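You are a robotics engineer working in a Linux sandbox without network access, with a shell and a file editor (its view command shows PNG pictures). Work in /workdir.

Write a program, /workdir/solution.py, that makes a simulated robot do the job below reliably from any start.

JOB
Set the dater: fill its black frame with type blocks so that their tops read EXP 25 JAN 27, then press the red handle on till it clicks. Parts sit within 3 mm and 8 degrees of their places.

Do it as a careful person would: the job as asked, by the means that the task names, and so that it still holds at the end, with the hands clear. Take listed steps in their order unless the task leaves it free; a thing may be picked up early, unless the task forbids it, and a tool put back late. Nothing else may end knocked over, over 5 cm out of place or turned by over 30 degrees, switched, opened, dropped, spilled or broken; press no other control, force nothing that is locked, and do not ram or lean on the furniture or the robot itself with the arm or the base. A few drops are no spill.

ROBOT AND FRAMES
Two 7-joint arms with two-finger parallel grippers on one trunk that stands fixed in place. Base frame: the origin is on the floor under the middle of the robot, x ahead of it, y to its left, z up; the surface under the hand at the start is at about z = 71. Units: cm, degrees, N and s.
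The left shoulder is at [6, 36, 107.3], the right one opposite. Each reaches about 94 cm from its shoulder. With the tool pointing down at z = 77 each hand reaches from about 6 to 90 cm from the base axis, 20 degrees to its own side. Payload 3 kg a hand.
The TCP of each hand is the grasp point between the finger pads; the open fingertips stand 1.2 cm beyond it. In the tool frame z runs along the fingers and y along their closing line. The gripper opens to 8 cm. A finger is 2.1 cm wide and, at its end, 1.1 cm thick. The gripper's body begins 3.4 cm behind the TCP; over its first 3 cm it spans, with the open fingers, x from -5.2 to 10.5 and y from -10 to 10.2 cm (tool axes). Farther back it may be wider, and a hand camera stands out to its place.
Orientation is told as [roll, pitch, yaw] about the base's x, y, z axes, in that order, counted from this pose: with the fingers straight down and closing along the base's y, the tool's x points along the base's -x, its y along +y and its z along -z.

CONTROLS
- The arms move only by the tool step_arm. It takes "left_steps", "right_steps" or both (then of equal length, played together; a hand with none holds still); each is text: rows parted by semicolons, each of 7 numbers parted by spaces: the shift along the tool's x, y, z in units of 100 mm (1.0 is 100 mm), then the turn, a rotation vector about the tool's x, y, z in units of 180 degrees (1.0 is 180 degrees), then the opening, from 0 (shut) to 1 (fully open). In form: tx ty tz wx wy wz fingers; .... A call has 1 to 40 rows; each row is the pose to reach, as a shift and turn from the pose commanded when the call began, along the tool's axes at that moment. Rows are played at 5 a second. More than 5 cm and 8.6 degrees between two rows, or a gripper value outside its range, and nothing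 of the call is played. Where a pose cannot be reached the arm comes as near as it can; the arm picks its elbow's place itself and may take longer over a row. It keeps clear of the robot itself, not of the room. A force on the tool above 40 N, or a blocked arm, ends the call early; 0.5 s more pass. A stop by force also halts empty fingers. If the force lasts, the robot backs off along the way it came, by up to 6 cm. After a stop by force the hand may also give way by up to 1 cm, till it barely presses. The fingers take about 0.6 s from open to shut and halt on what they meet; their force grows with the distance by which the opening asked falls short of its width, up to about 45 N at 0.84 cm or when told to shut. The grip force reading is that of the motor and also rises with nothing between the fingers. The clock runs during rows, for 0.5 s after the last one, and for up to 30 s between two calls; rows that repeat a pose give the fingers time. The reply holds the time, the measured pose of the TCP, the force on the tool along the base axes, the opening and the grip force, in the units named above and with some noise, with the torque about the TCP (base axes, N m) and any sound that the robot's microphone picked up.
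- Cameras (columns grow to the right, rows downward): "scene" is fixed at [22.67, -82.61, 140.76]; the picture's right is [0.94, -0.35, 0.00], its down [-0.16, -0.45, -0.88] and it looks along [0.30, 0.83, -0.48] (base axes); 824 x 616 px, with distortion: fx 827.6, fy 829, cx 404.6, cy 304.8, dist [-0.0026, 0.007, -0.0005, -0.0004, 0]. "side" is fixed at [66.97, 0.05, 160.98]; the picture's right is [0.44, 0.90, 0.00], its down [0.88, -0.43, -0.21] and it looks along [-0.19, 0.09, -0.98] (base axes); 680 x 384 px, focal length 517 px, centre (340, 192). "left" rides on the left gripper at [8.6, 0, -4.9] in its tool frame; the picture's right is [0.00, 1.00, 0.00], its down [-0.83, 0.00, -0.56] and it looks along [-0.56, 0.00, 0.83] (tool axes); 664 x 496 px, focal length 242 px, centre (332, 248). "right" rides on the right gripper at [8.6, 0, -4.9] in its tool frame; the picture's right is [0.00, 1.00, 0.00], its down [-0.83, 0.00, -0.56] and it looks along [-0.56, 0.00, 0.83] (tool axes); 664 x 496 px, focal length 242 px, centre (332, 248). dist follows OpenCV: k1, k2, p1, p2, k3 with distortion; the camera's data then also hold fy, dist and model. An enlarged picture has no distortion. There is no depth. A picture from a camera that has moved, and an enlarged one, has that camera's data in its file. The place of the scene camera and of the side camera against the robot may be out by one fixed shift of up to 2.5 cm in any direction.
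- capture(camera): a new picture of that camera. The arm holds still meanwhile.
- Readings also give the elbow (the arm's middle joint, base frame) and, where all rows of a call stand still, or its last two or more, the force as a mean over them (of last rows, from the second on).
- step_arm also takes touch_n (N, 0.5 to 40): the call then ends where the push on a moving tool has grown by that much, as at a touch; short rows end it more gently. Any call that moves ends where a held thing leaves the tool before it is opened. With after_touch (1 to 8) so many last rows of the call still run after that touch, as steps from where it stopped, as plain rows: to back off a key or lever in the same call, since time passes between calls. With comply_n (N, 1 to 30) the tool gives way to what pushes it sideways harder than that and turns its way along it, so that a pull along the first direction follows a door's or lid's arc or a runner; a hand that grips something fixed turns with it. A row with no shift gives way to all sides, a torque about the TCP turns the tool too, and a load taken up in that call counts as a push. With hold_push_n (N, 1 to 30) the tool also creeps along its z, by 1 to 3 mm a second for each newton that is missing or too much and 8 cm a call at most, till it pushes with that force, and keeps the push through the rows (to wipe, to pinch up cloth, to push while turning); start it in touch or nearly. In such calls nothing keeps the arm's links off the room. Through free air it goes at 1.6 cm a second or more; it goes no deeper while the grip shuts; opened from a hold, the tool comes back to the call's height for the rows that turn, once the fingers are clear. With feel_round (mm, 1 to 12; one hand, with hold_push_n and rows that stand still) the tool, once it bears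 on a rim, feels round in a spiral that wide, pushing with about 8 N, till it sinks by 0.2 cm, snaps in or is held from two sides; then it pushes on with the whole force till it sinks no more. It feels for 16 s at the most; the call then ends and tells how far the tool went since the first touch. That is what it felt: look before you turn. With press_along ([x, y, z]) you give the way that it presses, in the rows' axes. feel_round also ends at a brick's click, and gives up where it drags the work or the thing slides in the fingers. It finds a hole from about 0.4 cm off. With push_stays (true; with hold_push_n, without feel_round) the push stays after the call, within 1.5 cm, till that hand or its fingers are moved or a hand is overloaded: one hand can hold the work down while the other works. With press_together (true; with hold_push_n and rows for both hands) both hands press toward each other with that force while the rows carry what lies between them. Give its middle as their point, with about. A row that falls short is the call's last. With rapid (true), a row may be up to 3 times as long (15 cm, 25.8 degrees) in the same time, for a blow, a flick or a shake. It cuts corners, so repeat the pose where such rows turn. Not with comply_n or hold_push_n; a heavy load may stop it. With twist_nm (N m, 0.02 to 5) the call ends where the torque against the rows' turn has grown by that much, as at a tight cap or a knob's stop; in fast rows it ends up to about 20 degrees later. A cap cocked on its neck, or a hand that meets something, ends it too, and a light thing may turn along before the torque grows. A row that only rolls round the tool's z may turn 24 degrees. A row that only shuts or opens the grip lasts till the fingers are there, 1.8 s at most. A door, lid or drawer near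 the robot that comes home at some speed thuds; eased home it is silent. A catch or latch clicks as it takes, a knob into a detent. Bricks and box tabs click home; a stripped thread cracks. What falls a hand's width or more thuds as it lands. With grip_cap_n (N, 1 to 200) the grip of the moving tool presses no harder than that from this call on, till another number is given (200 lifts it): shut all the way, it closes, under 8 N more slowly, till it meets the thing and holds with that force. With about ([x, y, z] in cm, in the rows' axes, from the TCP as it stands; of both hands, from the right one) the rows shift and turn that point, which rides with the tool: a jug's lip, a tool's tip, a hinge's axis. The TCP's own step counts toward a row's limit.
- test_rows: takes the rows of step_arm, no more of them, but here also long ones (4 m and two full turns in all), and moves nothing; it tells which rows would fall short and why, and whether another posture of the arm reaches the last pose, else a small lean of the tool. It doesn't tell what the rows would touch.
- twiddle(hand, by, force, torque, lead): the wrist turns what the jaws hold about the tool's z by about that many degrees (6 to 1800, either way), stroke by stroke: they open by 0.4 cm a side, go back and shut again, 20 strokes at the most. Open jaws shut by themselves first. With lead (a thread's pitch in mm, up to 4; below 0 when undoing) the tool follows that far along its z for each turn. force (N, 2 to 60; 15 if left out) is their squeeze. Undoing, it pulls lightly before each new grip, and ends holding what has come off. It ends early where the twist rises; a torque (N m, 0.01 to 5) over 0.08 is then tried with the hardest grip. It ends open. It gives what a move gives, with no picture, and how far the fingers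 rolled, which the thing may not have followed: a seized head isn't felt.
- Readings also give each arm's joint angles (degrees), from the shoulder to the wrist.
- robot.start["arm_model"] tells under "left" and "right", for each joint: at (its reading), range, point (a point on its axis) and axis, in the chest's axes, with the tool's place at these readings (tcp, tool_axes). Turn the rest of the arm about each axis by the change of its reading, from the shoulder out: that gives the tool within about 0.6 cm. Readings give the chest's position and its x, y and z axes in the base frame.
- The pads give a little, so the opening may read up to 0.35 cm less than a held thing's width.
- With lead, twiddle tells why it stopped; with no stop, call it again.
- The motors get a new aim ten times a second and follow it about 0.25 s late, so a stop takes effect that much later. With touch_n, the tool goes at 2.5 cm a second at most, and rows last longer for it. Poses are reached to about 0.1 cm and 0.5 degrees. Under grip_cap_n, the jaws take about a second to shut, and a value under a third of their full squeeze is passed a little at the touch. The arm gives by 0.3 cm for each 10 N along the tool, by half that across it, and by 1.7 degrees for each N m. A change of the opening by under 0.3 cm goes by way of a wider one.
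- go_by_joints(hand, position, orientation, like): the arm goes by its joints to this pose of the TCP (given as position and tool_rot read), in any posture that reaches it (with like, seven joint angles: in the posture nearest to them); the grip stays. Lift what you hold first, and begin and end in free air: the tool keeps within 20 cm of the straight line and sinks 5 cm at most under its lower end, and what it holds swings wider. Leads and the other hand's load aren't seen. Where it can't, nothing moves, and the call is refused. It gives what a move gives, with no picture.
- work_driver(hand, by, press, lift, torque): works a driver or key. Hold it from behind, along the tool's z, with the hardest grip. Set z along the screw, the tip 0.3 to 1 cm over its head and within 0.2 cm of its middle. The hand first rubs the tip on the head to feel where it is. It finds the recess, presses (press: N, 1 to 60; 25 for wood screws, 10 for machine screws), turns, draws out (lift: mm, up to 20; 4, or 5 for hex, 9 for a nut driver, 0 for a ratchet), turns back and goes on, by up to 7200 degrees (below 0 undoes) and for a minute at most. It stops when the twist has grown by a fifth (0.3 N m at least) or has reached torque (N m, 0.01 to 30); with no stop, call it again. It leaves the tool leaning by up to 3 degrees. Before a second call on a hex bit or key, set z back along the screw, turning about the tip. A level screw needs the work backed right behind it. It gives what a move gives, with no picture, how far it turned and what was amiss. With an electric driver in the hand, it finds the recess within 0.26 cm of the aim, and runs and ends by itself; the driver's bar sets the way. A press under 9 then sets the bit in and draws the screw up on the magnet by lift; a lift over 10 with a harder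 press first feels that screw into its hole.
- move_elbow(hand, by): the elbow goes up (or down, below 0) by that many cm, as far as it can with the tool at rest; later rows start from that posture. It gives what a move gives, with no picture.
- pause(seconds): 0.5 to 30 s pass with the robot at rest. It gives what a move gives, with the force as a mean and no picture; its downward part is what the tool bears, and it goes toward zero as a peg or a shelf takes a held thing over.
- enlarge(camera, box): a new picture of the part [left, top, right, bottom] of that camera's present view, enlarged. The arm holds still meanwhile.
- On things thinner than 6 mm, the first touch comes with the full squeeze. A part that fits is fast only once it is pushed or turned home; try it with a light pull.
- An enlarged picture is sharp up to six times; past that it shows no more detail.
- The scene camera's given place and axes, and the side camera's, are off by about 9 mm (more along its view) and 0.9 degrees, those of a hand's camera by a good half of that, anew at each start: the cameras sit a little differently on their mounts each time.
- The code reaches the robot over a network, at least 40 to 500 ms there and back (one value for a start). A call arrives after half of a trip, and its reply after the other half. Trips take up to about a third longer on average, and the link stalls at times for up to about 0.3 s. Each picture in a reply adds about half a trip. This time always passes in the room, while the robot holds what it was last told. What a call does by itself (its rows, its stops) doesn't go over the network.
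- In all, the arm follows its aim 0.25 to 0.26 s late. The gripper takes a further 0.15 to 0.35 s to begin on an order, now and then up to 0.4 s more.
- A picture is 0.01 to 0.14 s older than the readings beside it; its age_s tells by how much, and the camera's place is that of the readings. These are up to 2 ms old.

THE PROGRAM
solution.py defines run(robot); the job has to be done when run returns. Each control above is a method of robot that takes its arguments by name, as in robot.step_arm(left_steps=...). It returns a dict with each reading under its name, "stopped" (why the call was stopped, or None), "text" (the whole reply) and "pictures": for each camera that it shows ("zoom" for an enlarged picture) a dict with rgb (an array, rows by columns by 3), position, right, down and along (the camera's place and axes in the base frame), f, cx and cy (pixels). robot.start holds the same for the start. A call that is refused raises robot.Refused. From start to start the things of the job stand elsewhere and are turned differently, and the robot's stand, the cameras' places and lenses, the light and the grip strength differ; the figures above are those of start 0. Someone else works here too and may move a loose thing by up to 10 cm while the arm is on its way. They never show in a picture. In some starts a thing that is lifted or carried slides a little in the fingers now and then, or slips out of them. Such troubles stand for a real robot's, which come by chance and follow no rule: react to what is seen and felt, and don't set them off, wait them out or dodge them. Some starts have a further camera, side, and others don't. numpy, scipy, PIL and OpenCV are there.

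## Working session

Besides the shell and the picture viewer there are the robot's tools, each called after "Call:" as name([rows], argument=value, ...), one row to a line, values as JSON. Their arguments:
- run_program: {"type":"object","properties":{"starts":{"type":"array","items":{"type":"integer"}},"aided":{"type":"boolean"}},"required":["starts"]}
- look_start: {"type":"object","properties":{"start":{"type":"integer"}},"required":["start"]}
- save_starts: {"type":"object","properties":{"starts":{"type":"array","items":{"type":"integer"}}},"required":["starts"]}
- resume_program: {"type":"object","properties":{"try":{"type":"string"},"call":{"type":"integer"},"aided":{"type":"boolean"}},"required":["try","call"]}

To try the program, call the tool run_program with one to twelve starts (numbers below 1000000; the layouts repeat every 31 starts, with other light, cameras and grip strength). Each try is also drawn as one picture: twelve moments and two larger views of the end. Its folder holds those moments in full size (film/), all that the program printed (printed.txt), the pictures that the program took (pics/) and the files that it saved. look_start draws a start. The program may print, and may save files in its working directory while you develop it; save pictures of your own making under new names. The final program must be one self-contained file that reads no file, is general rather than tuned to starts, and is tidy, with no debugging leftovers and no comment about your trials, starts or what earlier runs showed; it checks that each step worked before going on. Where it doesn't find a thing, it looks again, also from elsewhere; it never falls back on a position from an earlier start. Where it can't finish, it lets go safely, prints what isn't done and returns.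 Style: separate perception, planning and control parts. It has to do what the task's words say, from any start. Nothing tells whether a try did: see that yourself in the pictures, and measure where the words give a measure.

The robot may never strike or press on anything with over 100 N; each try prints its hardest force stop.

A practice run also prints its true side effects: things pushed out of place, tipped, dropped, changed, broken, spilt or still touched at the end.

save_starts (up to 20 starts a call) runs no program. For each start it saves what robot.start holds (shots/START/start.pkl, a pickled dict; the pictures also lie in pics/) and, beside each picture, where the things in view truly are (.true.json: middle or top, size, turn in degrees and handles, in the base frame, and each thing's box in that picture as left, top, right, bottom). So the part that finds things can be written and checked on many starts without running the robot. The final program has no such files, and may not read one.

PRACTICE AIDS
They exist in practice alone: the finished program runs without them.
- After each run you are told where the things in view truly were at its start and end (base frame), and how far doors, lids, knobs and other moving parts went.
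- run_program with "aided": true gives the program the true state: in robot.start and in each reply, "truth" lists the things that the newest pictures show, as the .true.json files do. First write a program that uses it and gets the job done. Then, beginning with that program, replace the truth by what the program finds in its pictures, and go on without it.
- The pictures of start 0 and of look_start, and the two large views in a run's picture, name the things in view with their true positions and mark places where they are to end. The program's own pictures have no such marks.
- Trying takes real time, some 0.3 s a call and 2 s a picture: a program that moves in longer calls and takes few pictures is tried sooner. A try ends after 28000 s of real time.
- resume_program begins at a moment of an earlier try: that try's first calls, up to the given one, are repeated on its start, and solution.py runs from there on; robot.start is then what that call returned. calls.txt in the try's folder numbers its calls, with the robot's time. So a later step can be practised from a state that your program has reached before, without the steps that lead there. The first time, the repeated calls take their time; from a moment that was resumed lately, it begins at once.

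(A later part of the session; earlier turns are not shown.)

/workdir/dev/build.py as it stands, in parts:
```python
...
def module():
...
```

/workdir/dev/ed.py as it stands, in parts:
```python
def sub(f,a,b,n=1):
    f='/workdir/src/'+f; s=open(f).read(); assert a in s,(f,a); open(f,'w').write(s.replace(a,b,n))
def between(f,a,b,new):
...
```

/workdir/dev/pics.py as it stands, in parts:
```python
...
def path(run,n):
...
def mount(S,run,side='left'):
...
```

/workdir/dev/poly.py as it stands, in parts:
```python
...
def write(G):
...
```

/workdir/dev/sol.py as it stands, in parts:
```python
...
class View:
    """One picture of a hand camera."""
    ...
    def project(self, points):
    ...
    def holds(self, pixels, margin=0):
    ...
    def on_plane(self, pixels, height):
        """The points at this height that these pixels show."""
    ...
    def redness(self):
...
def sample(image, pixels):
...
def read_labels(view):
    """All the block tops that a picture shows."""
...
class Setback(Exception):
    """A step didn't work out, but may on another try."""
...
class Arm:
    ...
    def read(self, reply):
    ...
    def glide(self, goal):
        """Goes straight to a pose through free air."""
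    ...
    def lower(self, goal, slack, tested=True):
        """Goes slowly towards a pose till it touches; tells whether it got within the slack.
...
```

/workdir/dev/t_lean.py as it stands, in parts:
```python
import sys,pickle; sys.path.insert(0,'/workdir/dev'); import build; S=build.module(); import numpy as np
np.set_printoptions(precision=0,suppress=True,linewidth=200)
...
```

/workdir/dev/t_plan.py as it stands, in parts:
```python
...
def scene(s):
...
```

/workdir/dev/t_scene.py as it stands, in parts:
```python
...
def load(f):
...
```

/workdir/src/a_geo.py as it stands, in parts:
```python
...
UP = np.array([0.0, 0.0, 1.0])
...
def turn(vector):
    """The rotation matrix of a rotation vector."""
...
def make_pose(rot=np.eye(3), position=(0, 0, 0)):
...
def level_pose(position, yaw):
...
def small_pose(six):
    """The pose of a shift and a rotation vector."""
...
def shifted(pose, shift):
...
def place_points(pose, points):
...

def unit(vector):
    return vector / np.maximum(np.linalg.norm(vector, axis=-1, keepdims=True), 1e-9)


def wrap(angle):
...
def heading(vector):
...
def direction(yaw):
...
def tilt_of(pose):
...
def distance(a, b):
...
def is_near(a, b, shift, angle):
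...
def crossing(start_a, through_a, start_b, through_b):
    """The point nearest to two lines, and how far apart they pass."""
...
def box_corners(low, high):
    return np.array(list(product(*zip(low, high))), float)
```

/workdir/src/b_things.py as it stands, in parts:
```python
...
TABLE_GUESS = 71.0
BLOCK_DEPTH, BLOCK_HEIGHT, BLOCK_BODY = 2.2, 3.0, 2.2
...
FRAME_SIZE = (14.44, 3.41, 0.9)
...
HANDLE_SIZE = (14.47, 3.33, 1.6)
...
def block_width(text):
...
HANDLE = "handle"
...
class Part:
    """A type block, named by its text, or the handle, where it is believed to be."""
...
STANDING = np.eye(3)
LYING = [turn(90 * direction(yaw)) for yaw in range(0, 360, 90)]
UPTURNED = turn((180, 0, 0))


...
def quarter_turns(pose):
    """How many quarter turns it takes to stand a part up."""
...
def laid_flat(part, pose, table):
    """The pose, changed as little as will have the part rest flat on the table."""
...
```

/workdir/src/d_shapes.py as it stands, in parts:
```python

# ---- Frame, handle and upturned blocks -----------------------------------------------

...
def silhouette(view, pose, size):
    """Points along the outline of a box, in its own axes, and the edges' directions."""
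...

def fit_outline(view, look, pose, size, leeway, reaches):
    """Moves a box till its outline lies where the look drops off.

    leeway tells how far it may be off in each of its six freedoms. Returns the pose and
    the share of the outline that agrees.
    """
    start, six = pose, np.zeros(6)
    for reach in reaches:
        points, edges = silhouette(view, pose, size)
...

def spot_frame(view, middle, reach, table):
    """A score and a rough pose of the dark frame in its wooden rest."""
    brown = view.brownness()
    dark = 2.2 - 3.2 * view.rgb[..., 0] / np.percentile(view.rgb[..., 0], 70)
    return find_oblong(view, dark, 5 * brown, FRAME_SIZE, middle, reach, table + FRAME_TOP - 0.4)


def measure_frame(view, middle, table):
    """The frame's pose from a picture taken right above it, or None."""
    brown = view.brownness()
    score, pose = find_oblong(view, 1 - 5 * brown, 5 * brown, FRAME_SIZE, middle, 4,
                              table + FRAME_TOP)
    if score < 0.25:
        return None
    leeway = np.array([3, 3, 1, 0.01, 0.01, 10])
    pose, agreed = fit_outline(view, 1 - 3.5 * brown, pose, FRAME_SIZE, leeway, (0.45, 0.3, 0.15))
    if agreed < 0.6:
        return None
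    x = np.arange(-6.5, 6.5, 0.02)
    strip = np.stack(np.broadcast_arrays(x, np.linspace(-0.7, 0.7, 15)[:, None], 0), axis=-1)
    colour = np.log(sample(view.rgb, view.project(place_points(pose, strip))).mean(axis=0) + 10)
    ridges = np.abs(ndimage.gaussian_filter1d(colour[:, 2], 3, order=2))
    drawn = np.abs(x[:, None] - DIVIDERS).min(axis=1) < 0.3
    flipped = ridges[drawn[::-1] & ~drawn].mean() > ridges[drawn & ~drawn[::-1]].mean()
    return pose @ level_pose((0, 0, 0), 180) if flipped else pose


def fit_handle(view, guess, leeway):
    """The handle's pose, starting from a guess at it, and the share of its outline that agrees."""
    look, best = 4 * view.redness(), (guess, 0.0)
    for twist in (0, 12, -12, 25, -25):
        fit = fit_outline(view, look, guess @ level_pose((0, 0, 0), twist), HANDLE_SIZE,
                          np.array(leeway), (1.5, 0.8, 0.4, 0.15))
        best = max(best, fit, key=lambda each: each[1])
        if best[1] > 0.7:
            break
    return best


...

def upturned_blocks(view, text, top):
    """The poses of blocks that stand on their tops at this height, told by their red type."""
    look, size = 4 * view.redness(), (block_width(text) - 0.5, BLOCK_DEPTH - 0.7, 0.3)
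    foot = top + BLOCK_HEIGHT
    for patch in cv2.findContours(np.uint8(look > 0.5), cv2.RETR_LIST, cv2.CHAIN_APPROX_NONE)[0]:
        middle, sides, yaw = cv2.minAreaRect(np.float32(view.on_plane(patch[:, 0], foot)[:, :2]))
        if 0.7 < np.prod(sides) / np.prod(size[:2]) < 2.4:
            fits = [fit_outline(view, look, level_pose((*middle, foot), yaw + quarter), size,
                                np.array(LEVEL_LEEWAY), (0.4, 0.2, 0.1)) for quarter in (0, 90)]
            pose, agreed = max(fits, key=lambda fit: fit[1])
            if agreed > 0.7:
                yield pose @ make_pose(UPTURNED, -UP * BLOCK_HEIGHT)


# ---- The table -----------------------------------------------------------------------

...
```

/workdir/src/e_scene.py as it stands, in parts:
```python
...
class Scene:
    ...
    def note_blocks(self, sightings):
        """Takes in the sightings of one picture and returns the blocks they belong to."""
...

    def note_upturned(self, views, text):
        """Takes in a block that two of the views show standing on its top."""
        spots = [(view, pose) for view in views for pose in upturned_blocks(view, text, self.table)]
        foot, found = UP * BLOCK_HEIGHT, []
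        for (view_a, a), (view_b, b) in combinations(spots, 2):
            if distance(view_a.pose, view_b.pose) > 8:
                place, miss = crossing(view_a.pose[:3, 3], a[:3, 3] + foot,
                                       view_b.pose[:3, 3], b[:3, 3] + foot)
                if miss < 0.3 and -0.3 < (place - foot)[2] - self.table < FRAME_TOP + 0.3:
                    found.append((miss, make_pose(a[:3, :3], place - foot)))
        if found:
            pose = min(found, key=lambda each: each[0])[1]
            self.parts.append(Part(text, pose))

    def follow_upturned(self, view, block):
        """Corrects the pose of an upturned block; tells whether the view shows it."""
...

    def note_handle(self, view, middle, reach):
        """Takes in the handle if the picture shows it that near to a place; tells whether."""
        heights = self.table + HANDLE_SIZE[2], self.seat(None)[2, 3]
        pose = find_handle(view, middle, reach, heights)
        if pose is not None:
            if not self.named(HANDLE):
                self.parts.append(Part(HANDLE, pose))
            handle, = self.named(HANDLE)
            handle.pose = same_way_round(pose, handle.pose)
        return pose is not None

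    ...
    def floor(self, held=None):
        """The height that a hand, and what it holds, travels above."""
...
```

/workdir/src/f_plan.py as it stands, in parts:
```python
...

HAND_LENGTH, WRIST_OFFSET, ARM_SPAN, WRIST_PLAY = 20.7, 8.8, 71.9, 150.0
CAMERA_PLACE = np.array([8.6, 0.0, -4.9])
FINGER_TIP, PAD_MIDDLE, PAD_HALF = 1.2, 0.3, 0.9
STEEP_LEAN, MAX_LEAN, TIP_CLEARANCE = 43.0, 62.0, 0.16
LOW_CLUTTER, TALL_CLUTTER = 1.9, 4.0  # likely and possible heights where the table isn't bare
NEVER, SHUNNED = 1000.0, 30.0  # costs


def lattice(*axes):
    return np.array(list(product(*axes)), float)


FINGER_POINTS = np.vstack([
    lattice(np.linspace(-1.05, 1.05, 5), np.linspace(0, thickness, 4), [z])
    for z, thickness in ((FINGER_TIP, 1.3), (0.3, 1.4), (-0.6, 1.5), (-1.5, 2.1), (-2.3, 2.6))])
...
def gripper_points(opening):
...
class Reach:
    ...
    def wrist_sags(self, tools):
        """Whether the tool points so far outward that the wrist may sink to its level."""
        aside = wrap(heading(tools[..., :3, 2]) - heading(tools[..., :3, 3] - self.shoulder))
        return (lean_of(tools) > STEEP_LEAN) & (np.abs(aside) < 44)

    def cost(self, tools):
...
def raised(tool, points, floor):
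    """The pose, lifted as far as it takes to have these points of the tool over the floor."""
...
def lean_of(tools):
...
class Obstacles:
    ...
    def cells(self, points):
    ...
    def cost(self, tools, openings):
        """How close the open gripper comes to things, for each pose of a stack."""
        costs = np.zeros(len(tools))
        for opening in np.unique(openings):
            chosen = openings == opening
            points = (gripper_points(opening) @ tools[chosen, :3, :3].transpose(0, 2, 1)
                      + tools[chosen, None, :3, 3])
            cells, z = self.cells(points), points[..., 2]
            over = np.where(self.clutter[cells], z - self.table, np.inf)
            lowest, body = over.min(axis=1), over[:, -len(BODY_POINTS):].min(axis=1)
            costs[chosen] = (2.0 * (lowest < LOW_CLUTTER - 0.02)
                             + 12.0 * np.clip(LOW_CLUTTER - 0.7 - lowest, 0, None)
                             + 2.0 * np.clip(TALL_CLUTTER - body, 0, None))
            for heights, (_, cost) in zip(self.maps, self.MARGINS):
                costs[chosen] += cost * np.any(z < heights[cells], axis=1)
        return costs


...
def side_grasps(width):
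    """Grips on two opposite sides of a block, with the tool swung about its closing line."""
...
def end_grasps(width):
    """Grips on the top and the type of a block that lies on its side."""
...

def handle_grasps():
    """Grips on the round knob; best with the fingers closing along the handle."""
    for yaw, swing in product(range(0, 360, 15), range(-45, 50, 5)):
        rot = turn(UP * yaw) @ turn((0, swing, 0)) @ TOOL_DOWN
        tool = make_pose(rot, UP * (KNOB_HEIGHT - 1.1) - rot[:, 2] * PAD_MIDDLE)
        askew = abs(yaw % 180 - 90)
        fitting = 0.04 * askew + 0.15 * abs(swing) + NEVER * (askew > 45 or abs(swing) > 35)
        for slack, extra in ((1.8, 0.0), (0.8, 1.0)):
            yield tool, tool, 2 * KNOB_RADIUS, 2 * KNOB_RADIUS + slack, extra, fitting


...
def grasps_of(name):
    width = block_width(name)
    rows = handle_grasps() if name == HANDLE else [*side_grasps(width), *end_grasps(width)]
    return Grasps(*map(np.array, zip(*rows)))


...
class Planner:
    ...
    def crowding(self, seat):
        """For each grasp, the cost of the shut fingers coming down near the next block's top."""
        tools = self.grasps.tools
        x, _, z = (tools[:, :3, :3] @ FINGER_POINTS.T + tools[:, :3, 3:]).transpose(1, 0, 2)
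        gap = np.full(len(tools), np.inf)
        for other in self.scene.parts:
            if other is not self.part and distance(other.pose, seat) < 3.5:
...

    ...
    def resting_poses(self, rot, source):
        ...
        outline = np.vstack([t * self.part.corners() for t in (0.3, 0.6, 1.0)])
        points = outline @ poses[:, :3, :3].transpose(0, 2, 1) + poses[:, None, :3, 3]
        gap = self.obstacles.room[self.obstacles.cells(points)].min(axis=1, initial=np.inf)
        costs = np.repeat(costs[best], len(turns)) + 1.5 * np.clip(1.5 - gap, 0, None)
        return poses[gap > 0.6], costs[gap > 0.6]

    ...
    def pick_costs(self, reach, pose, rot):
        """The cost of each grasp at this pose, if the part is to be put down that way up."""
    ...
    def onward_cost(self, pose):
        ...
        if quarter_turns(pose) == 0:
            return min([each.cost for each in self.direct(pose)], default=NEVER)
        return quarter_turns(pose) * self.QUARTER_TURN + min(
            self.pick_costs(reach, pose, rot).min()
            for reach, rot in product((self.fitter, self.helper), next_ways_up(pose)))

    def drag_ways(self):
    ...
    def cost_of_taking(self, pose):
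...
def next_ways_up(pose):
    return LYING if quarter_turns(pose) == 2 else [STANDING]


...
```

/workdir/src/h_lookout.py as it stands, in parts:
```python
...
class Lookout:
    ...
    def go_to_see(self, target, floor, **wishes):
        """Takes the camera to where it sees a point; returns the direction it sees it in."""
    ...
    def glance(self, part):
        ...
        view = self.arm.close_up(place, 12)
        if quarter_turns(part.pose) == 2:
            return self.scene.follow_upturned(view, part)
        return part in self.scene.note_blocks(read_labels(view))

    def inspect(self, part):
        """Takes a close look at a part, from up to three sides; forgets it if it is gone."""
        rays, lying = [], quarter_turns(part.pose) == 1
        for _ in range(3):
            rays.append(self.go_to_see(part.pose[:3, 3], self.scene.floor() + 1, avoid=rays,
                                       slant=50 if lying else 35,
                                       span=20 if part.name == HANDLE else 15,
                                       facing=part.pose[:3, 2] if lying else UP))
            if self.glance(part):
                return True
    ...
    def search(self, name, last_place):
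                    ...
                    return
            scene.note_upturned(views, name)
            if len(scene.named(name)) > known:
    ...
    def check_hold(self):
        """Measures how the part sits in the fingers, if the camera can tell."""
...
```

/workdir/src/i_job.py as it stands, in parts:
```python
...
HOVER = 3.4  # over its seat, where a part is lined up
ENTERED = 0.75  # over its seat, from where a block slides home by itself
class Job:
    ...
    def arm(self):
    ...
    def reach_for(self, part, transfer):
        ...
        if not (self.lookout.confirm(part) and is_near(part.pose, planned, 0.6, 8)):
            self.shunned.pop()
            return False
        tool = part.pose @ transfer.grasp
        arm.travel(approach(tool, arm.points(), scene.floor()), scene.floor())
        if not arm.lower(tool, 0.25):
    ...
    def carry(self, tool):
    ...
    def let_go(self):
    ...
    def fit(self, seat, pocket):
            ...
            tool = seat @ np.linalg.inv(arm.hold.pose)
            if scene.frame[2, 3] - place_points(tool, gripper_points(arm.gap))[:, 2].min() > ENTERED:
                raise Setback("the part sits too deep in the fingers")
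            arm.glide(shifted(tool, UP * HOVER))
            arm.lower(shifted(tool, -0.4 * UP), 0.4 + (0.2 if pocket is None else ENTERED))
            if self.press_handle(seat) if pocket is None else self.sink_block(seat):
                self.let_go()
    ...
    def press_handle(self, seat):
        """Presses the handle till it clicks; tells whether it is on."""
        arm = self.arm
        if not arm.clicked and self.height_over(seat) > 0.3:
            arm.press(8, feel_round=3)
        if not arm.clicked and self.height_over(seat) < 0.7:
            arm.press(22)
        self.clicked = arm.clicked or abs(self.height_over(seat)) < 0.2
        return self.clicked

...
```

```bash
cd /workdir; cp -r src /tmp/src_before_H; cat dev/ed.py; cat > /tmp/e1.py <<'EOF'
import sys; sys.path.insert(0,'/workdir/dev'); from ed import *
import re
def rd(f): return open('/workdir/src/'+f).read()
def wr(f,s): open('/workdir/src/'+f,'w').write(s)
def rep(f,a,b):
    s=rd(f); assert s.count(a)==1,(f,a,s.count(a)); wr(f,s.replace(a,b))
def span(f,a,b,new):
    s=rd(f); i=s.index(a); j=s.index(b,i); wr(f,s[:i]+new+s[j:])

# ---- outline fit over several views
span('d_shapes.py','def fit_outline','def spot_frame','''class Outline:
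    """Where a look drops off in a picture, within reach of the outline of a box."""

    def __init__(self, view, look, pose, size, reach):
        points, edges = silhouette(view, pose, size)
        pixels = view.project(place_points(pose, points))
        along = unit(view.project(place_points(pose, points + 0.1 * edges)) - pixels)
        normals = along[:, ::-1] * [1, -1]
        normals *= np.sign(np.sum(normals * (pixels - pixels.mean(axis=0)), axis=1))[:, None]
        scale = view.f / distance(view.pose, pose)
        offsets = np.arange(-reach * scale - 3, reach * scale + 3, 0.25)
        profiles = sample(look, pixels[:, None] + normals[:, None] * offsets[:, None])
        drop = -ndimage.gaussian_filter1d(np.clip(profiles, 0, 1), 5, axis=1, order=1)
        targets = pixels + normals * offsets[drop.argmax(axis=1), None]
        found = (drop.max(axis=1) > 0.012) & view.holds(pixels, 3)
        self.view, self.scale, self.sought = view, scale, len(points)
        self.points, self.normals, self.targets = points[found], normals[found], targets[found]

    def misses(self, pose):
        seen = self.view.project(place_points(pose, self.points))
        return np.sum((seen - self.targets) * self.normals, axis=1) / self.scale

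    def agreed(self, pose):
        return np.count_nonzero(np.abs(self.misses(pose)) < 0.04 + 1 / self.scale) / self.sought


def fit_outline(looks, pose, size, leeway, reaches):
    """Moves a box till its outline lies where the look of each view drops off.

    leeway tells how far it may be off in each of its six freedoms. Returns the pose and
    the share of the outline that agrees.
    """
    start, six = pose, np.zeros(6)
    for reach in reaches:
        outlines = [Outline(view, look, pose, size, reach) for view, look in looks.items()]
        if sum(len(each.points) for each in outlines) < 20:
            return pose, 0.0

        def residuals(six):
            misses = np.concatenate([each.misses(start @ small_pose(six)) for each in outlines])
            misses /= 0.02 + 0.15 * reach
            return np.r_[np.sign(misses) * np.sqrt(np.log1p(misses ** 2)), six / leeway]

        six = least_squares(residuals, six).x
        pose = start @ small_pose(six)
    return pose, np.mean([each.agreed(pose) for each in outlines])


''')
rep('d_shapes.py','''    pose, agreed = fit_outline(view, 1 - 3.5 * brown, pose, FRAME_SIZE, leeway, (0.45, 0.3, 0.15))
''','''    pose, agreed = fit_outline({view: 1 - 3.5 * brown}, pose, FRAME_SIZE, leeway, (0.45, 0.3, 0.15))
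''')
rep('d_shapes.py','''    leeway = np.array([3, 3, 1, 0.01, 0.01, 10])
''','''    leeway = (3, 3, 1, 0.01, 0.01, 10)
''')
rep('d_shapes.py','''    look, best = 4 * view.redness(), (guess, 0.0)
    for twist in (0, 12, -12, 25, -25):
        fit = fit_outline(view, look, guess @ level_pose((0, 0, 0), twist), HANDLE_SIZE,
                          np.array(leeway), (1.5, 0.8, 0.4, 0.15))
''','''    looks, best = red_looks([view]), (guess, 0.0)
    for twist in (0, 12, -12, 25, -25):
        fit = fit_outline(looks, guess @ level_pose((0, 0, 0), twist), HANDLE_SIZE, leeway,
                          (1.5, 0.8, 0.4, 0.15))
''')
rep('d_shapes.py','''def fit_handle(view''','''def red_looks(views):
    return {view: 4 * view.redness() for view in views}


def fit_handle(view''')
rep('d_shapes.py','# ---- Frame, handle and upturned blocks -----------------------------------------------','# ---- Frame and handle ----------------------------------------------------------------')
span('d_shapes.py','def upturned_blocks','# ---- The table','''# ---- Blocks whose label is hidden, told by their red type ----------------------------

FLIP = make_pose(UPTURNED, -UP * BLOCK_HEIGHT)  # from a block's top to its type, and back
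TYPE_AGREES = 0.72


def type_size(text):
    return block_width(text) - 0.5, BLOCK_DEPTH - 0.7, 0.3


def faces(poses, view):
    """Whether the z axis of a pose, or of each of a stack, points toward the camera."""
    return np.sum(unit(view.pose[:3, 3] - poses[..., :3, 3]) * poses[..., :3, 2], axis=-1) > 0.2


def red_spots(looks, area, table):
    """The places just over the table where two views show a red patch of about that area."""
    rays, places = [], []
    for view, look in looks.items():
        _, _, stats, middles = cv2.connectedComponentsWithStats(np.uint8(look > 0.5))
        for pixels, spot in zip(stats[:, cv2.CC_STAT_AREA], view.on_plane(middles, table + 2)):
            scale = view.f / np.linalg.norm(spot - view.pose[:3, 3])
            if 0.35 < pixels / scale ** 2 / area < 2.2:
                rays.append((view.pose[:3, 3], spot))
    crossings = [crossing(*a, *b) for a, b in combinations(rays, 2)
                 if np.linalg.norm(a[0] - b[0]) > 6]
    for place, miss in sorted(crossings, key=lambda each: each[1]):
        if (miss < 0.3 and 0 < place[2] - table < 7
                and all(np.linalg.norm(place - other) > 0.4 for other in places)):
            places.append(place)
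    return places


def likely_types(looks, place, size):
    """The few poses of a type with its middle here that best cover the red of the views."""
    poses = np.tile(np.eye(4), (4000, 1, 1))
    poses[:, :3, :3] = Rotation.random(len(poses), random_state=0).as_matrix()
    poses[:, :3, 3] = place + poses[:, :3, 2] * size[2] / 2
    spread = lattice((-1, 0, 1), (-1, -0.5, 0, 0.5, 1), [0])
    inner = spread * (np.array(size) / 2 - 0.1)
    outer = spread[np.abs(spread).max(axis=1) == 1] * (np.array(size) / 2 + 0.15)
    scores = np.zeros(len(poses))
    for view, look in looks.items():
        face, front, rear = (
            sample(np.clip(look, 0, 1), view.project(place_in_each(poses, points)))
            for points in (inner, outer, outer - UP * size[2]))
        covered = face.mean(axis=1) - np.minimum(front, rear).mean(axis=1)
        scores += faces(poses, view) * np.clip(covered - 0.5, 0, None)
    return poses[np.argsort(-scores)[:5]]


def hidden_blocks(views, text, table):
    """The poses, or those poses end for end, of such blocks as show their type in two views."""
    looks, size, fits = red_looks(views), type_size(text), []
    for place in red_spots(looks, size[0] * size[1], table):
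        for guess in likely_types(looks, place, size):
            showing = {view: look for view, look in looks.items() if faces(guess, view)
                       and sample(look, [[view.project(place)]]) > 0.5}
            if len(showing) > 1:
                pose, agreed = fit_outline(showing, guess, size, (1, 1, 1, 20, 20, 20),
                                           (0.25, 0.15, 0.1))
                fits += [(agreed + 0.05 * len(showing), pose @ FLIP)] * int(agreed > TYPE_AGREES)
    return [pose for _, pose in sorted(fits, key=lambda fit: -fit[0])]


def shows_type(view, block):
    """Whether the view shows the block's type where it is believed to be."""
    guess = block.pose @ FLIP
    pose, agreed = fit_outline(red_looks([view]), guess, type_size(block.name),
                               (0.1, 0.1, 0.1, 2, 2, 2), (0.3, 0.1))
    return faces(guess, view) and agreed > TYPE_AGREES and is_near(pose, guess, 0.35, 12)


''')
rep('a_geo.py','''def unit(vector):''','''def place_in_each(poses, points):
    return points @ poses[:, :3, :3].transpose(0, 2, 1) + poses[:, None, :3, 3]


def lattice(*axes):
    return np.array(list(product(*axes)), float)


def unit(vector):''')
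rep('a_geo.py','''    return np.array(list(product(*zip(low, high))), float)''','''    return lattice(*zip(low, high))''')
rep('f_plan.py','''def lattice(*axes):
    return np.array(list(product(*axes)), float)


''','')
rep('f_plan.py','''NEVER, SHUNNED = 1000.0, 30.0  # costs


''','''NEVER, SHUNNED = 1000.0, 30.0  # costs

''')
rep('f_plan.py','''            points = (gripper_points(opening) @ tools[chosen, :3, :3].transpose(0, 2, 1)
                      + tools[chosen, None, :3, 3])
''','''            points = place_in_each(tools[chosen], gripper_points(opening))
''')
rep('f_plan.py','''        points = outline @ poses[:, :3, :3].transpose(0, 2, 1) + poses[:, None, :3, 3]
        gap = self.obstacles.room[self.obstacles.cells(points)].min(axis=1, initial=np.inf)
''','''        cells = self.obstacles.cells(place_in_each(poses, outline))
        gap = self.obstacles.room[cells].min(axis=1, initial=np.inf)
''')
rep('f_plan.py','''        x, _, z = (tools[:, :3, :3] @ FINGER_POINTS.T + tools[:, :3, 3:]).transpose(1, 0, 2)
''','''        x, _, z = place_in_each(tools, FINGER_POINTS).transpose(2, 0, 1)
''')
span('e_scene.py','    def note_upturned','    def note_handle','''    def note_hidden(self, views, text):
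        """Takes in a block that is not yet known and shows its type rather than its label."""
        for pose in hidden_blocks(views, text, self.table):
            if all(distance(part.pose @ FLIP, pose @ FLIP) > 1 for part in self.parts):
                self.parts.append(Part(text, pose))
                return

''')
rep('h_lookout.py','''        if quarter_turns(part.pose) == 2:
            return self.scene.follow_upturned(view, part)
        return part in self.scene.note_blocks(read_labels(view))
''','''        return part in self.scene.note_blocks(read_labels(view)) or shows_type(view, part)
''')
rep('h_lookout.py','''        rays, lying = [], quarter_turns(part.pose) == 1
        for _ in range(3):
            rays.append(self.go_to_see(part.pose[:3, 3], self.scene.floor() + 1, avoid=rays,
                                       slant=50 if lying else 35,
                                       span=20 if part.name == HANDLE else 15,
                                       facing=part.pose[:3, 2] if lying else UP))
''','''        rays, top, turns = [], part.pose[:3, 2], quarter_turns(part.pose)
        for facing in ((UP, UP, UP), (top, top, -top), (-top, -top, -top))[turns]:
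            rays.append(self.go_to_see(part.pose[:3, 3], self.scene.floor() + 1, avoid=rays,
                                       slant=50 if turns == 1 else 35, facing=facing,
                                       span=20 if part.name == HANDLE else 15))
''')
rep('h_lookout.py','scene.note_upturned(views, name)','scene.note_hidden(views, name)')

# ---- reach
rep('f_plan.py','''        """Whether the tool points so far outward that the wrist may sink to its level."""
        aside = wrap(heading(tools[..., :3, 2]) - heading(tools[..., :3, 3] - self.shoulder))
        return (lean_of(tools) > STEEP_LEAN) & (np.abs(aside) < 44)
''','''        """Whether the tool points so far outward that the wrist may sink too near the table."""
        aside = wrap(heading(tools[..., :3, 2]) - heading(tools[..., :3, 3] - self.shoulder))
        lean = np.radians(lean_of(tools))
        wrist = tools[..., 2, 3] + HAND_LENGTH * np.cos(lean) - WRIST_OFFSET * np.sin(lean)
        return (wrist < TABLE_GUESS + WRIST_ROOM) & (np.abs(aside) < 44)
''')
rep('f_plan.py','''HAND_LENGTH, WRIST_OFFSET, ARM_SPAN, WRIST_PLAY = 20.7, 8.8, 71.9, 150.0
''','''HAND_LENGTH, WRIST_OFFSET, ARM_SPAN, WRIST_PLAY = 20.7, 8.8, 71.9, 150.0
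WRIST_ROOM = 9.3  # the least height of the wrist's middle over the table
''')

# ---- foot grasps and tipping over
rep('f_plan.py','''def handle_grasps():''','''def foot_grasps(width):
    """Grips on the narrow foot of a block that is upside down."""
    for quarter in range(4):
        gripped = width - 0.4 if quarter % 2 else BLOCK_DEPTH - 0.6
        tool = level_pose(-UP * (BLOCK_BODY + FINGER_TIP + 0.1), 90 * quarter)
        yield tool, tool, gripped, round(gripped + 1.2, 1), 4.0, NEVER


def handle_grasps():''')
rep('f_plan.py','''    width = block_width(name)
    rows = handle_grasps() if name == HANDLE else [*side_grasps(width), *end_grasps(width)]
''','''    width = block_width(name)
    rows = handle_grasps() if name == HANDLE else [
        *side_grasps(width), *end_grasps(width), *foot_grasps(width)]
''')
rep('f_plan.py','''    return LYING if quarter_turns(pose) == 2 else [STANDING]''','''    return TOPPLING if quarter_turns(pose) == 2 else [STANDING]''')
rep('b_things.py','''UPTURNED = turn((180, 0, 0))
''','''TOPPLING = [turn(120 * direction(yaw)) for yaw in range(0, 360, 90)]  # falls on its side
UPTURNED = turn((180, 0, 0))
''')
rep('f_plan.py','''        return quarter_turns(pose) * self.QUARTER_TURN + min(
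            self.pick_costs(reach, pose, rot).min()
            for reach, rot in product((self.fitter, self.helper), next_ways_up(pose)))
''','''        pose = laid_flat(self.part, pose, self.scene.table)
        turning = min(self.pick_costs(reach, pose, rot).min()
                      for reach, rot in product((self.fitter, self.helper), next_ways_up(pose)))
        moving = self.cost_of_taking(pose) + 2 * self.STOPOVER
        return quarter_turns(pose) * self.QUARTER_TURN + min(turning, moving)
''')
rep('i_job.py','''        arm = self.arm
        self.shunned.append(tool)
        self.carry(tool)
        self.lookout.check_hold()
        rest = laid_flat(arm.hold.part, tool @ arm.hold.pose, self.scene.table)
        tool = rest @ np.linalg.inv(arm.hold.pose)
''','''        arm, part, rest = self.arm, self.arm.hold.part, tool @ self.arm.hold.pose
        self.shunned.append(tool)
        self.carry(tool)
        self.lookout.check_hold()
        tool = rest @ np.linalg.inv(arm.hold.pose)
''')
rep('i_job.py','''        self.shunned.pop()
        self.let_go()
''','''        self.shunned.pop()
        self.let_go()
        part.pose = laid_flat(part, part.pose, self.scene.table)
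''')

# ---- no bump of the fingertips on the frame
rep('i_job.py','''            if scene.frame[2, 3] - place_points(tool, gripper_points(arm.gap))[:, 2].min() > ENTERED:
                raise Setback("the part sits too deep in the fingers")
            arm.glide(shifted(tool, UP * HOVER))
            arm.lower(shifted(tool, -0.4 * UP), 0.4 + (0.2 if pocket is None else ENTERED))
''','''            goal = raised(shifted(tool, -0.4 * UP), gripper_points(arm.gap), scene.frame[2, 3] + 0.1)
            short = goal[2, 3] - tool[2, 3]
            if short > ENTERED:
                raise Setback("the part sits too deep in the fingers")
            arm.glide(shifted(tool, UP * HOVER))
            arm.lower(goal, (0.2 if pocket is None else ENTERED) - short)
''')
EOF
python3 /tmp/e1.py && cat > dev/t_type.py <<'EOF'
import sys,time; sys.path.insert(0,'/workdir/dev'); import build; S=build.module(); import numpy as np, cv2, pics
np.set_printoptions(precision=2,suppress=True)
run,text=sys.argv[1:3]; m=pics.mount(S,run); views=[S.View(pics.load(run,int(a)),m) for a in sys.argv[3:]]
t=time.time(); print('spots',S.red_spots(S.red_looks(views),np.prod(S.type_size(text)[:2]),71))
P=S.hidden_blocks(views,text,71.0); print('%.1fs'%(time.time()-t))
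for p in P: print(p[:3,3]-1.5*p[:3,2],'tilt %.1f yaw %.1f'%(S.tilt_of(p),S.heading(p[:3,0])),[int(S.shows_type(v,S.Part(text,p))) for v in views])
EOF
export OMP_NUM_THREADS=1 OPENBLAS_NUM_THREADS=1; python3 dev/t_type.py 025_start32 2 66 69 72 75 80;  python3 dev/t_type.py 025_start32 2 66 69 72 75 80 83; python3 dev/t_type.py 025_start32 EXP 66 69 72 75 80; grep -h -B3 -A3 't180' runs/022*/log.txt | cut -c1-200 | head -20; grep -H 'TRUE' runs/02[0-2]*/log.txt | cut -c1-200
```

```text
def sub(f,a,b,n=1):
    f='/workdir/src/'+f; s=open(f).read(); assert a in s,(f,a); open(f,'w').write(s.replace(a,b,n))
def between(f,a,b,new):
    f='/workdir/src/'+f; s=open(f).read(); i=s.index(a); j=s.index(b,i+1) if b else len(s); open(f,'w').write(s[:i]+new+s[j:])
spots [array([71.43, 10.55, 74.63])]
1.6s
[71.93 10.09 73.46] tilt 150.0 yaw 131.8 [1, 1, 1, 1, 1]
[71.93 10.09 73.46] tilt 150.1 yaw -48.3 [1, 1, 1, 1, 1]
[71.93 10.1  73.46] tilt 150.2 yaw 131.6 [1, 1, 1, 1, 1]
[71.93 10.09 73.46] tilt 150.0 yaw -48.0 [1, 1, 1, 1, 1]
[71.93 10.09 73.47] tilt 149.9 yaw -48.5 [1, 1, 1, 1, 1]
spots [array([71.46, 10.58, 74.63])]
2.0s
[71.93 10.1  73.46] tilt 150.2 yaw -48.0 [1, 1, 1, 1, 1, 1]
[71.93 10.09 73.46] tilt 150.1 yaw 132.0 [1, 1, 1, 1, 1, 1]
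[71.93 10.1  73.46] tilt 150.3 yaw 131.8 [1, 1, 1, 1, 1, 1]
[71.93 10.1  73.46] tilt 150.2 yaw 131.8 [1, 1, 1, 1, 1, 1]
[71.93 10.1  73.47] tilt 150.1 yaw -48.1 [1, 1, 1, 1, 1, 1]
spots [array([71.43, 10.55, 74.63])]
1.2s
runs/021_start0/log.txt:  81.2    TRUE [([60.8, 15.1, 72.1], -126.0, 90), ([61.8, -11.3, 72.5], -4.0, 0)]
runs/021_start14/log.txt:  95.5    TRUE [([65.0, 8.1, 71.7], -29.0, 90), ([53.9, -4.9, 72.5], -83.0, 0)]
runs/021_start14/log.txt: 298.5    TRUE [([54.1, -5.1, 72.1], 70.0, 90)]
runs/021_start17/log.txt:  75.2    TRUE [([62.8, 11.5, 72.5], 169.0, 0), ([52.0, -5.0, 72.5], -32.0, 0)]
runs/021_start17/log.txt: 141.7    TRUE [([58.0, 4.5, 71.7], 160.0, 90)]
runs/021_start17/log.txt: 272.5    TRUE [([61.0, 19.9, 73.1], -134.0, 0), ([74.0, 12.0, 71.7], -104.0, 90)]
runs/021_start17/log.txt: 458.5    TRUE [([60.9, 20.0, 73.1], -134.0, 0), ([72.2, 8.7, 71.7], -161.0, 90)]
runs/021_start3/log.txt:  77.4    TRUE [([45.8, -4.2, 72.5], -61.0, 0), ([71.4, 15.1, 75.0], -129.0, 0)]
runs/021_start3/log.txt: 151.6    TRUE [([77.4, 0.6, 71.7], 143.0, 90)]
runs/021_start3/log.txt: 569.1    TRUE [([40.8, -54.6, 5.0], 38.0, 19), ([71.5, 16.5, 73.1], -135.0, 0)]
runs/021_start5/log.txt:  86.7    TRUE [([56.7, 0.8, 72.5], -44.0, 0), ([75.0, 20.1, 72.5], -59.0, 180)]
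runs/021_start6/log.txt:  76.9    TRUE [([71.6, 11.3, 72.5], 32.0, 0), ([53.3, 16.9, 71.7], 132.0, 90)]
runs/021_start6/log.txt: 334.0    TRUE [([64.1, 13.0, 72.5], -104.0, 0)]
runs/021_start6/log.txt: 385.5    TRUE [([64.5, 23.6, 73.1], -136.0, 0), ([77.4, 30.4, 71.7], 37.0, 90)]
runs/021_start8/log.txt: 106.7    TRUE [([73.0, 12.5, 72.5], 0.0, 0), ([72.8, 0.2, 72.5], -130.0, 0)]
runs/021_start8/log.txt: 134.8    TRUE [([72.6, 15.6, 72.5], -34.0, 0), ([72.8, 0.2, 72.5], -130.0, 0)]
runs/021_start8/log.txt: 178.4    TRUE [([47.1, 5.2, 72.5], 47.0, 0)]
runs/021_start8/log.txt: 237.5    TRUE [([34.9, 33.6, 1.3], 86.0, 91)]
runs/021_start9/log.txt:  85.6    TRUE [([59.8, -5.5, 71.7], -32.0, 90), ([43.7, 1.4, 72.5], 154.0, 0)]
runs/021_start9/log.txt: 297.2    TRUE [([34.0, 33.3, 1.8], -164.0, 115)]
runs/022_start31/log.txt: 108.7    TRUE [([63.2, 7.1, 73.2], 121.0, 152), ([61.7, -11.3, 72.5], -4.0, 0)]
runs/022_start34/log.txt:  79.5    TRUE [([45.8, -4.2, 72.5], -61.0, 0), ([69.5, 6.5, 71.7], 113.0, 90)]
runs/022_start37/log.txt: 101.7    TRUE [([71.6, 11.3, 72.5], 32.0, 0), ([53.2, 15.6, 72.2], 60.0, 90)]
runs/022_start37/log.txt: 618.3    TRUE [([61.9, 22.6, 74.2], 128.0, 90)]
runs/022_start40/log.txt:  84.3    TRUE [([65.2, 9.1, 72.1], 104.0, 90), ([43.7, 1.4, 72.5], 154.0, 0)]
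runs/022_start40/log.txt: 198.6    TRUE [([52.0, 6.2, 72.9], 98.0, 90)]
runs/022_start40/log.txt: 318.9    TRUE [([63.7, -0.5, 71.7], -92.0, 90)]
runs/022_start40/log.txt: 458.7    TRUE [([60.1, -6.0, 71.7], -132.0, 90)]
runs/022_start43/log.txt:  96.4    TRUE [([80.7, 8.3, 71.7], -178.0, 90), ([62.6, -24.2, 72.5], -19.0, 0)]
runs/022_start45/log.txt:  83.2    TRUE [([57.4, 8.9, 73.3], -140.0, 90), ([53.9, -4.9, 72.5], -83.0, 0)]
runs/022_start48/log.txt:  75.5    TRUE [([62.3, 6.3, 72.5], 151.0, 180), ([52.0, -5.0, 72.5], -32.0, 0)]
runs/022_start52/log.txt:  80.8    TRUE [([97.8, 31.3, 72.1], 12.0, 90), ([50.3, 3.0, 72.9], -135.0, 0)]
```

```bash
cd /workdir; export OMP_NUM_THREADS=1 OPENBLAS_NUM_THREADS=1; for r in 022_start31 022_start48 021_start5 022_start34 022_start37 022_start45 022_start43; do echo "== $r"; t=$(grep -m1 TRUE runs/$r/log.txt | awk '{print $1}'); grep -m1 TRUE runs/$r/log.txt | cut -c1-150; c=$(awk -v t=$t '$2>t+0.3 && $4=="enlarge"{print $1}' runs/$r/calls.txt | head -5 | tr '\n' ' '); echo $c; python3 dev/t_type.py $r 2 $c 2>&1 | cut -c1-200 | head -5; done; cat /tmp/u.py; cat dev/t_scene.py
```

```text
== 022_start31
 108.7    TRUE [([63.2, 7.1, 73.2], 121.0, 152), ([61.7, -11.3, 72.5], -4.0, 0)]
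61 64 69 72 77
spots [array([63.85,  7.27, 74.38])]
1.4s
[63.2   7.1  73.23] tilt 149.9 yaw -57.4 [1, 1, 1, 1, 0]
[63.2   7.1  73.23] tilt 149.9 yaw 122.6 [1, 1, 1, 1, 0]
[63.2   7.1  73.23] tilt 149.9 yaw -57.6 [1, 1, 1, 1, 0]
== 022_start48
  75.5    TRUE [([62.3, 6.3, 72.5], 151.0, 180), ([52.0, -5.0, 72.5], -32.0, 0)]
61 64 67 72 75
spots [array([62.2 ,  6.3 , 73.81])]
1.3s
[62.18  6.35 72.46] tilt 177.9 yaw 150.7 [1, 1, 1, 1, 1]
[62.18  6.35 72.46] tilt 177.7 yaw -29.2 [1, 1, 1, 1, 1]
[62.18  6.35 72.46] tilt 177.8 yaw 150.8 [1, 1, 1, 1, 1]
== 021_start5
  86.7    TRUE [([56.7, 0.8, 72.5], -44.0, 0), ([75.0, 20.1, 72.5], -59.0, 180)]
60 63 66 71 74
spots [array([74.87, 20.29, 73.64])]
1.3s
[74.87 20.19 72.46] tilt 176.3 yaw -59.7 [1, 1, 0, 1, 0]
[74.86 20.21 72.46] tilt 176.5 yaw -59.7 [1, 1, 0, 1, 0]
[74.86 20.2  72.46] tilt 176.4 yaw -59.7 [1, 1, 0, 1, 0]
== 022_start34
  79.5    TRUE [([45.8, -4.2, 72.5], -61.0, 0), ([69.5, 6.5, 71.7], 113.0, 90)]
61 64 69 74 77
spots [array([69.05,  7.82, 71.67])]
0.9s
[69.56  6.58 71.75] tilt 87.6 yaw -22.0 [1, 0, 0, 0, 0]
[69.56  6.58 71.75] tilt 87.5 yaw 157.4 [1, 0, 0, 0, 0]
[69.56  6.58 71.75] tilt 87.5 yaw -29.9 [1, 0, 0, 0, 0]
== 022_start37
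 101.7    TRUE [([71.6, 11.3, 72.5], 32.0, 0), ([53.2, 15.6, 72.2], 60.0, 90)]
61 64 67 83 89
spots [array([51.97, 16.34, 72.13])]
0.9s
[53.09 15.66 72.11] tilt 91.9 yaw 55.1 [1, 0, 0, 1, 0]
[53.09 15.66 72.11] tilt 91.9 yaw -125.1 [1, 0, 0, 1, 0]
[53.09 15.66 72.11] tilt 91.9 yaw 55.0 [1, 0, 0, 1, 0]
== 022_start45
  83.2    TRUE [([57.4, 8.9, 73.3], -140.0, 90), ([53.9, -4.9, 72.5], -83.0, 0)]
61 64 78 89 98
spots []
0.2s
== 022_start43
  96.4    TRUE [([80.7, 8.3, 71.7], -178.0, 90), ([62.6, -24.2, 72.5], -19.0, 0)]
73 76 79 82 85
spots []
0.2s
import sys; sys.path.insert(0,'/workdir/dev'); from t_scene import *; import pics
def seq(sc,b,k):
    out=[]; t0=time.time()
    for it in range(5):
        P=S.Planner(sc,b,sc.seat(k),L,R).transfers()
        if not P: out.append('NONE'); break
        p=P[0]; out.append('%s%.1f l%d>%d t%d w%.1f %s'%('' if p.reach is L else 'R',p.cost,S.lean_of(b.pose@p.grasp),S.lean_of(p.goal@p.hold),S.tilt_of(p.goal),p.width,p.goal[:2,3])); b.pose=p.goal
        if p.final: break
    print('%.0fs'%(time.time()-t0),' | '.join(out),flush=True)
for f in ('34/scene1','37/scene1','37/scene5','40/scene1','40/scene2','43/scene1','43/scene4','45/scene1'):
    print(f,end=' '); seq(*load(f'runs/022_start{f}.pkl'))
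sc,b,k=load('runs/022_start43/scene4.pkl'); b.pose=S.level_pose((73,1,71),30)@S.make_pose(S.UPTURNED); seq(sc,b,k)
import sys,pickle,time,glob; sys.path.insert(0,'/workdir/dev'); import build; S=build.module(); import numpy as np, cv2
np.set_printoptions(precision=1,suppress=True)
L=S.Reach(np.array([6,36,107.3]),-45); R=S.Reach(np.array([6,-36,107.3]),45)
def load(f):
    d=pickle.load(open(f,'rb')); sc=S.Scene(); sc.table,sc.frame,sc.bare=d['table'],d['frame'],d['bare']; sc.parts=[S.Part(*p) for p in d['parts']]
    return sc,sc.parts[d['part']],d['pocket']
def draw(sc,part,tools=(),k=8):
    ob=S.Obstacles(sc,part); im=np.full(ob.clutter.shape+(3,),230,np.uint8); im[ob.clutter]=(120,120,120); im[ob.heights>sc.table+.1]=(60,60,200); im[ob.heights>sc.table+4]=(0,200,255)
    cv2.fillConvexPoly(im,ob.footprint(S.place_points(part.pose,part.corners())),(0,160,0))
    for T in tools:
        p=S.place_points(T,S.gripper_points(3.4))
        for q in p: cv2.circle(im,tuple(int(v) for v in (q[:2]-ob.corner)/ob.CELL),2,(255,0,0) if q[2]<sc.table+3 else (255,200,100),-1)
    return im[::-1][100:750,100:750]
if __name__=='__main__':
    cv2.imwrite('/workdir/dev/t2.png',np.hstack([cv2.resize(draw(*load(f)[:2]),(520,520),interpolation=cv2.INTER_AREA) for f in sys.argv[1:]]))
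```

```bash
cd /workdir; export OMP_NUM_THREADS=1 OPENBLAS_NUM_THREADS=1; nproc; cat dev/layouts.py; python3 -c "import sys; sys.path.insert(0,'dev'); import build; build.module()"; for g in "0 1 2 3 4 5" "6 7 8 9 10 11" "12 13 14 15 16 17" "18 19 20 21 22"; do python3 dev/t_plan.py $g > /tmp/tp_${g%% *}.txt 2>&1 & sleep 2; done; wait; cat /tmp/tp_0.txt /tmp/tp_6.txt /tmp/tp_12.txt /tmp/tp_18.txt
```

```text
1
import pickle, json, glob, numpy as np, cv2
def things(s):
    th={}
    for f in glob.glob(f'/workdir/shots/{s}/pics/*.true.json'):
        for t in json.load(open(f))['things']:
            th[(t['name'],tuple(t.get('centre',[])))]=t
    return list(th.values())
if __name__=='__main__':
    ims=[]
    S=4
    for s in range(24):
        im=np.full((80*S,80*S,3),255,np.uint8)
        f=lambda p:(int((40-p[1])*S),int((105-p[0])*S))
        cv2.circle(im,f([6,36]),79*S,(255,0,0),1);cv2.circle(im,f([6,-36]),79*S,(0,160,0),1)
        for t in things(s):
            if 'size' not in t: continue
            a=np.radians(t.get('yaw',0)); R=np.array([[np.cos(a),-np.sin(a)],[np.sin(a),np.cos(a)]])
            P=np.array([[-1,-1],[1,-1],[1,1],[-1,1]])*np.array(t['size'][:2])/2@R.T+t['centre'][:2]
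            n=t['name']; col=(0,0,255) if 'handle' in n else (0,0,0) if 'frame' in n else (200,0,200) if n.split()[0] in('exp','two','five','jan','seven') else (0,160,220) if 'block' in n else (170,170,170)
            cv2.fillPoly(im,[np.array([f(p) for p in P])],col) if ('block' in n or 'dater' in n) else cv2.polylines(im,[np.array([f(p) for p in P])],True,col)
        cv2.putText(im,str(s),(5,20),0,.7,(0,0,0),2); cv2.rectangle(im,(0,0),(80*S-1,80*S-1),(0,0,0))
        ims.append(im)
    cv2.imwrite('dev/t1.png',np.vstack([np.hstack(ims[i:i+6]) for i in range(0,24,6)]))
0 43s 2 0.0/0 | 5 2.7/0 | 2 0.0/0 | 7 1.5/0 | EXP 0.0/0 | JAN 0.0/0 | handle 0.0/0
1 32s 2 2.2/0 | 5 2.7/0 | 2 0.5/0 | 7 3.4/0 | EXP* 9.7/9 | EXP 0.0/0 | JAN* 11.0/20 | JAN 0.0/0 | handle 1.8/4
2 16s 2 10.4/20 | 5 2.7/0 | 2 2.2/0 | 7 2.1/0 | EXP 0.8/0 | JAN* 28.5/50 | JAN 5.9/0 | handle 1.4/5
3 13s 2 1.5/0 | 5 9.9/4 | 2 0.0/0 | 7 4.4/0 | EXP 1.0/0 | JAN 0.0/0 | handle 0.0/0
4 4s 2 0.0/0 | 5 1.4/0 | 2 0.0/0 | 7 1.4/0 | EXP 4.7/0 | JAN 0.0/0 | handle 0.0/0
5 5s 2 0.0/0 | 5 1.4/0 | 2 0.0/0 | 7 1.4/0 | EXP 0.0/0 | JAN 1.0/0 | handle 0.0/0
6 45s 2 0.0/0 | 5 1.4/0 | 2 1.5/0 | 7 2.7/0 | EXP 0.0/0 | JAN 1.0/0 | handle 0.0/0
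7 14s 2 1.5/0 | 5 2.7/0 | 2 1.5/0 | 7 2.4/0 | EXP 1.0/0 | JAN 0.0/0 | handle 0.0/0
8 20s 2 10.4/10 | 5 2.7/0 | 2 0.0/0 | 7 2.7/0 | EXP 0.0/0 | JAN 1.0/0 | handle 0.0/0
9 8s 2 1.5/0 | 5 2.7/0 | 2 1.5/0 | 7 1.4/0 | EXP 0.0/0 | JAN 1.0/0 | handle 0.0/0
10 25s 2*R 13.4/0 | 2 1.0/0 | 5* 14.1/25 | 5 2.2/0 | 2 10.4/19 | 7 3.4/0 | EXP 0.6/0 | JAN 4.0/0 | handle 7.5/30
11 19s 2 0.0/0 | 5*R 14.2/0 | 5 1.9/0 | 2 1.5/0 | 7*R 14.4/0 | 7 1.7/0 | EXP* 12.9/20 | EXP 0.5/0 | JAN* 12.3/20 | JAN 0.5/0 | handle 6.3/25
12 82s 2* 12.0/30 | 2 0.0/0 | 5 2.7/0 | 2 11.4/15 | 7 4.4/0 | EXP 0.0/0 | JAN 7.6/4 | handle 2.6/9
13 7s 2 0.4/0 | 5 4.6/0 | 2 0.2/0 | 7 1.4/0 | EXP 0.0/0 | JAN 0.0/0 | handle 0.2/0
14 7s 2 0.7/0 | 5 1.4/0 | 2 0.0/0 | 7 1.4/0 | EXP 0.0/0 | JAN 5.2/0 | handle 0.0/0
15 7s 2 2.0/0 | 5 1.4/0 | 2 1.5/0 | 7 1.4/0 | EXP 0.0/0 | JAN 0.0/0 | handle 0.0/0
16 9s 2 0.0/0 | 5* 11.0/0 | 5 1.4/0 | 2 1.5/0 | 7 2.7/0 | EXP 0.0/0 | JAN 0.0/0 | handle 0.0/0
17 4s 2 0.7/0 | 5 1.4/0 | 2 0.0/0 | 7 1.4/0 | EXP 0.0/0 | JAN 1.0/0 | handle 0.0/0
18 57s 2 0.0/0 | 5 3.4/0 | 2 1.5/0 | 7 2.7/0 | EXP 0.0/0 | JAN 1.7/0 | handle 0.0/0
19 9s 2 2.7/0 | 5 1.4/0 | 2 0.0/0 | 7 5.2/0 | EXP 0.0/0 | JAN 1.7/0 | handle 0.0/0
20 8s 2 0.0/0 | 5 2.1/0 | 2 0.0/0 | 7 1.4/0 | EXP 1.7/0 | JAN 1.0/0 | handle 0.0/0
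21 17s 2 1.4/0 | 5 1.4/0 | 2 0.0/0 | 7 2.7/0 | EXP* 8.7/9 | EXP 0.0/0 | JAN 1.7/0 | handle 0.0/0
22 5s 2 0.0/0 | 5 1.4/0 | 2 0.0/0 | 7 2.7/0 | EXP 0.0/0 | JAN 0.8/0 | handle 3.9/10
```

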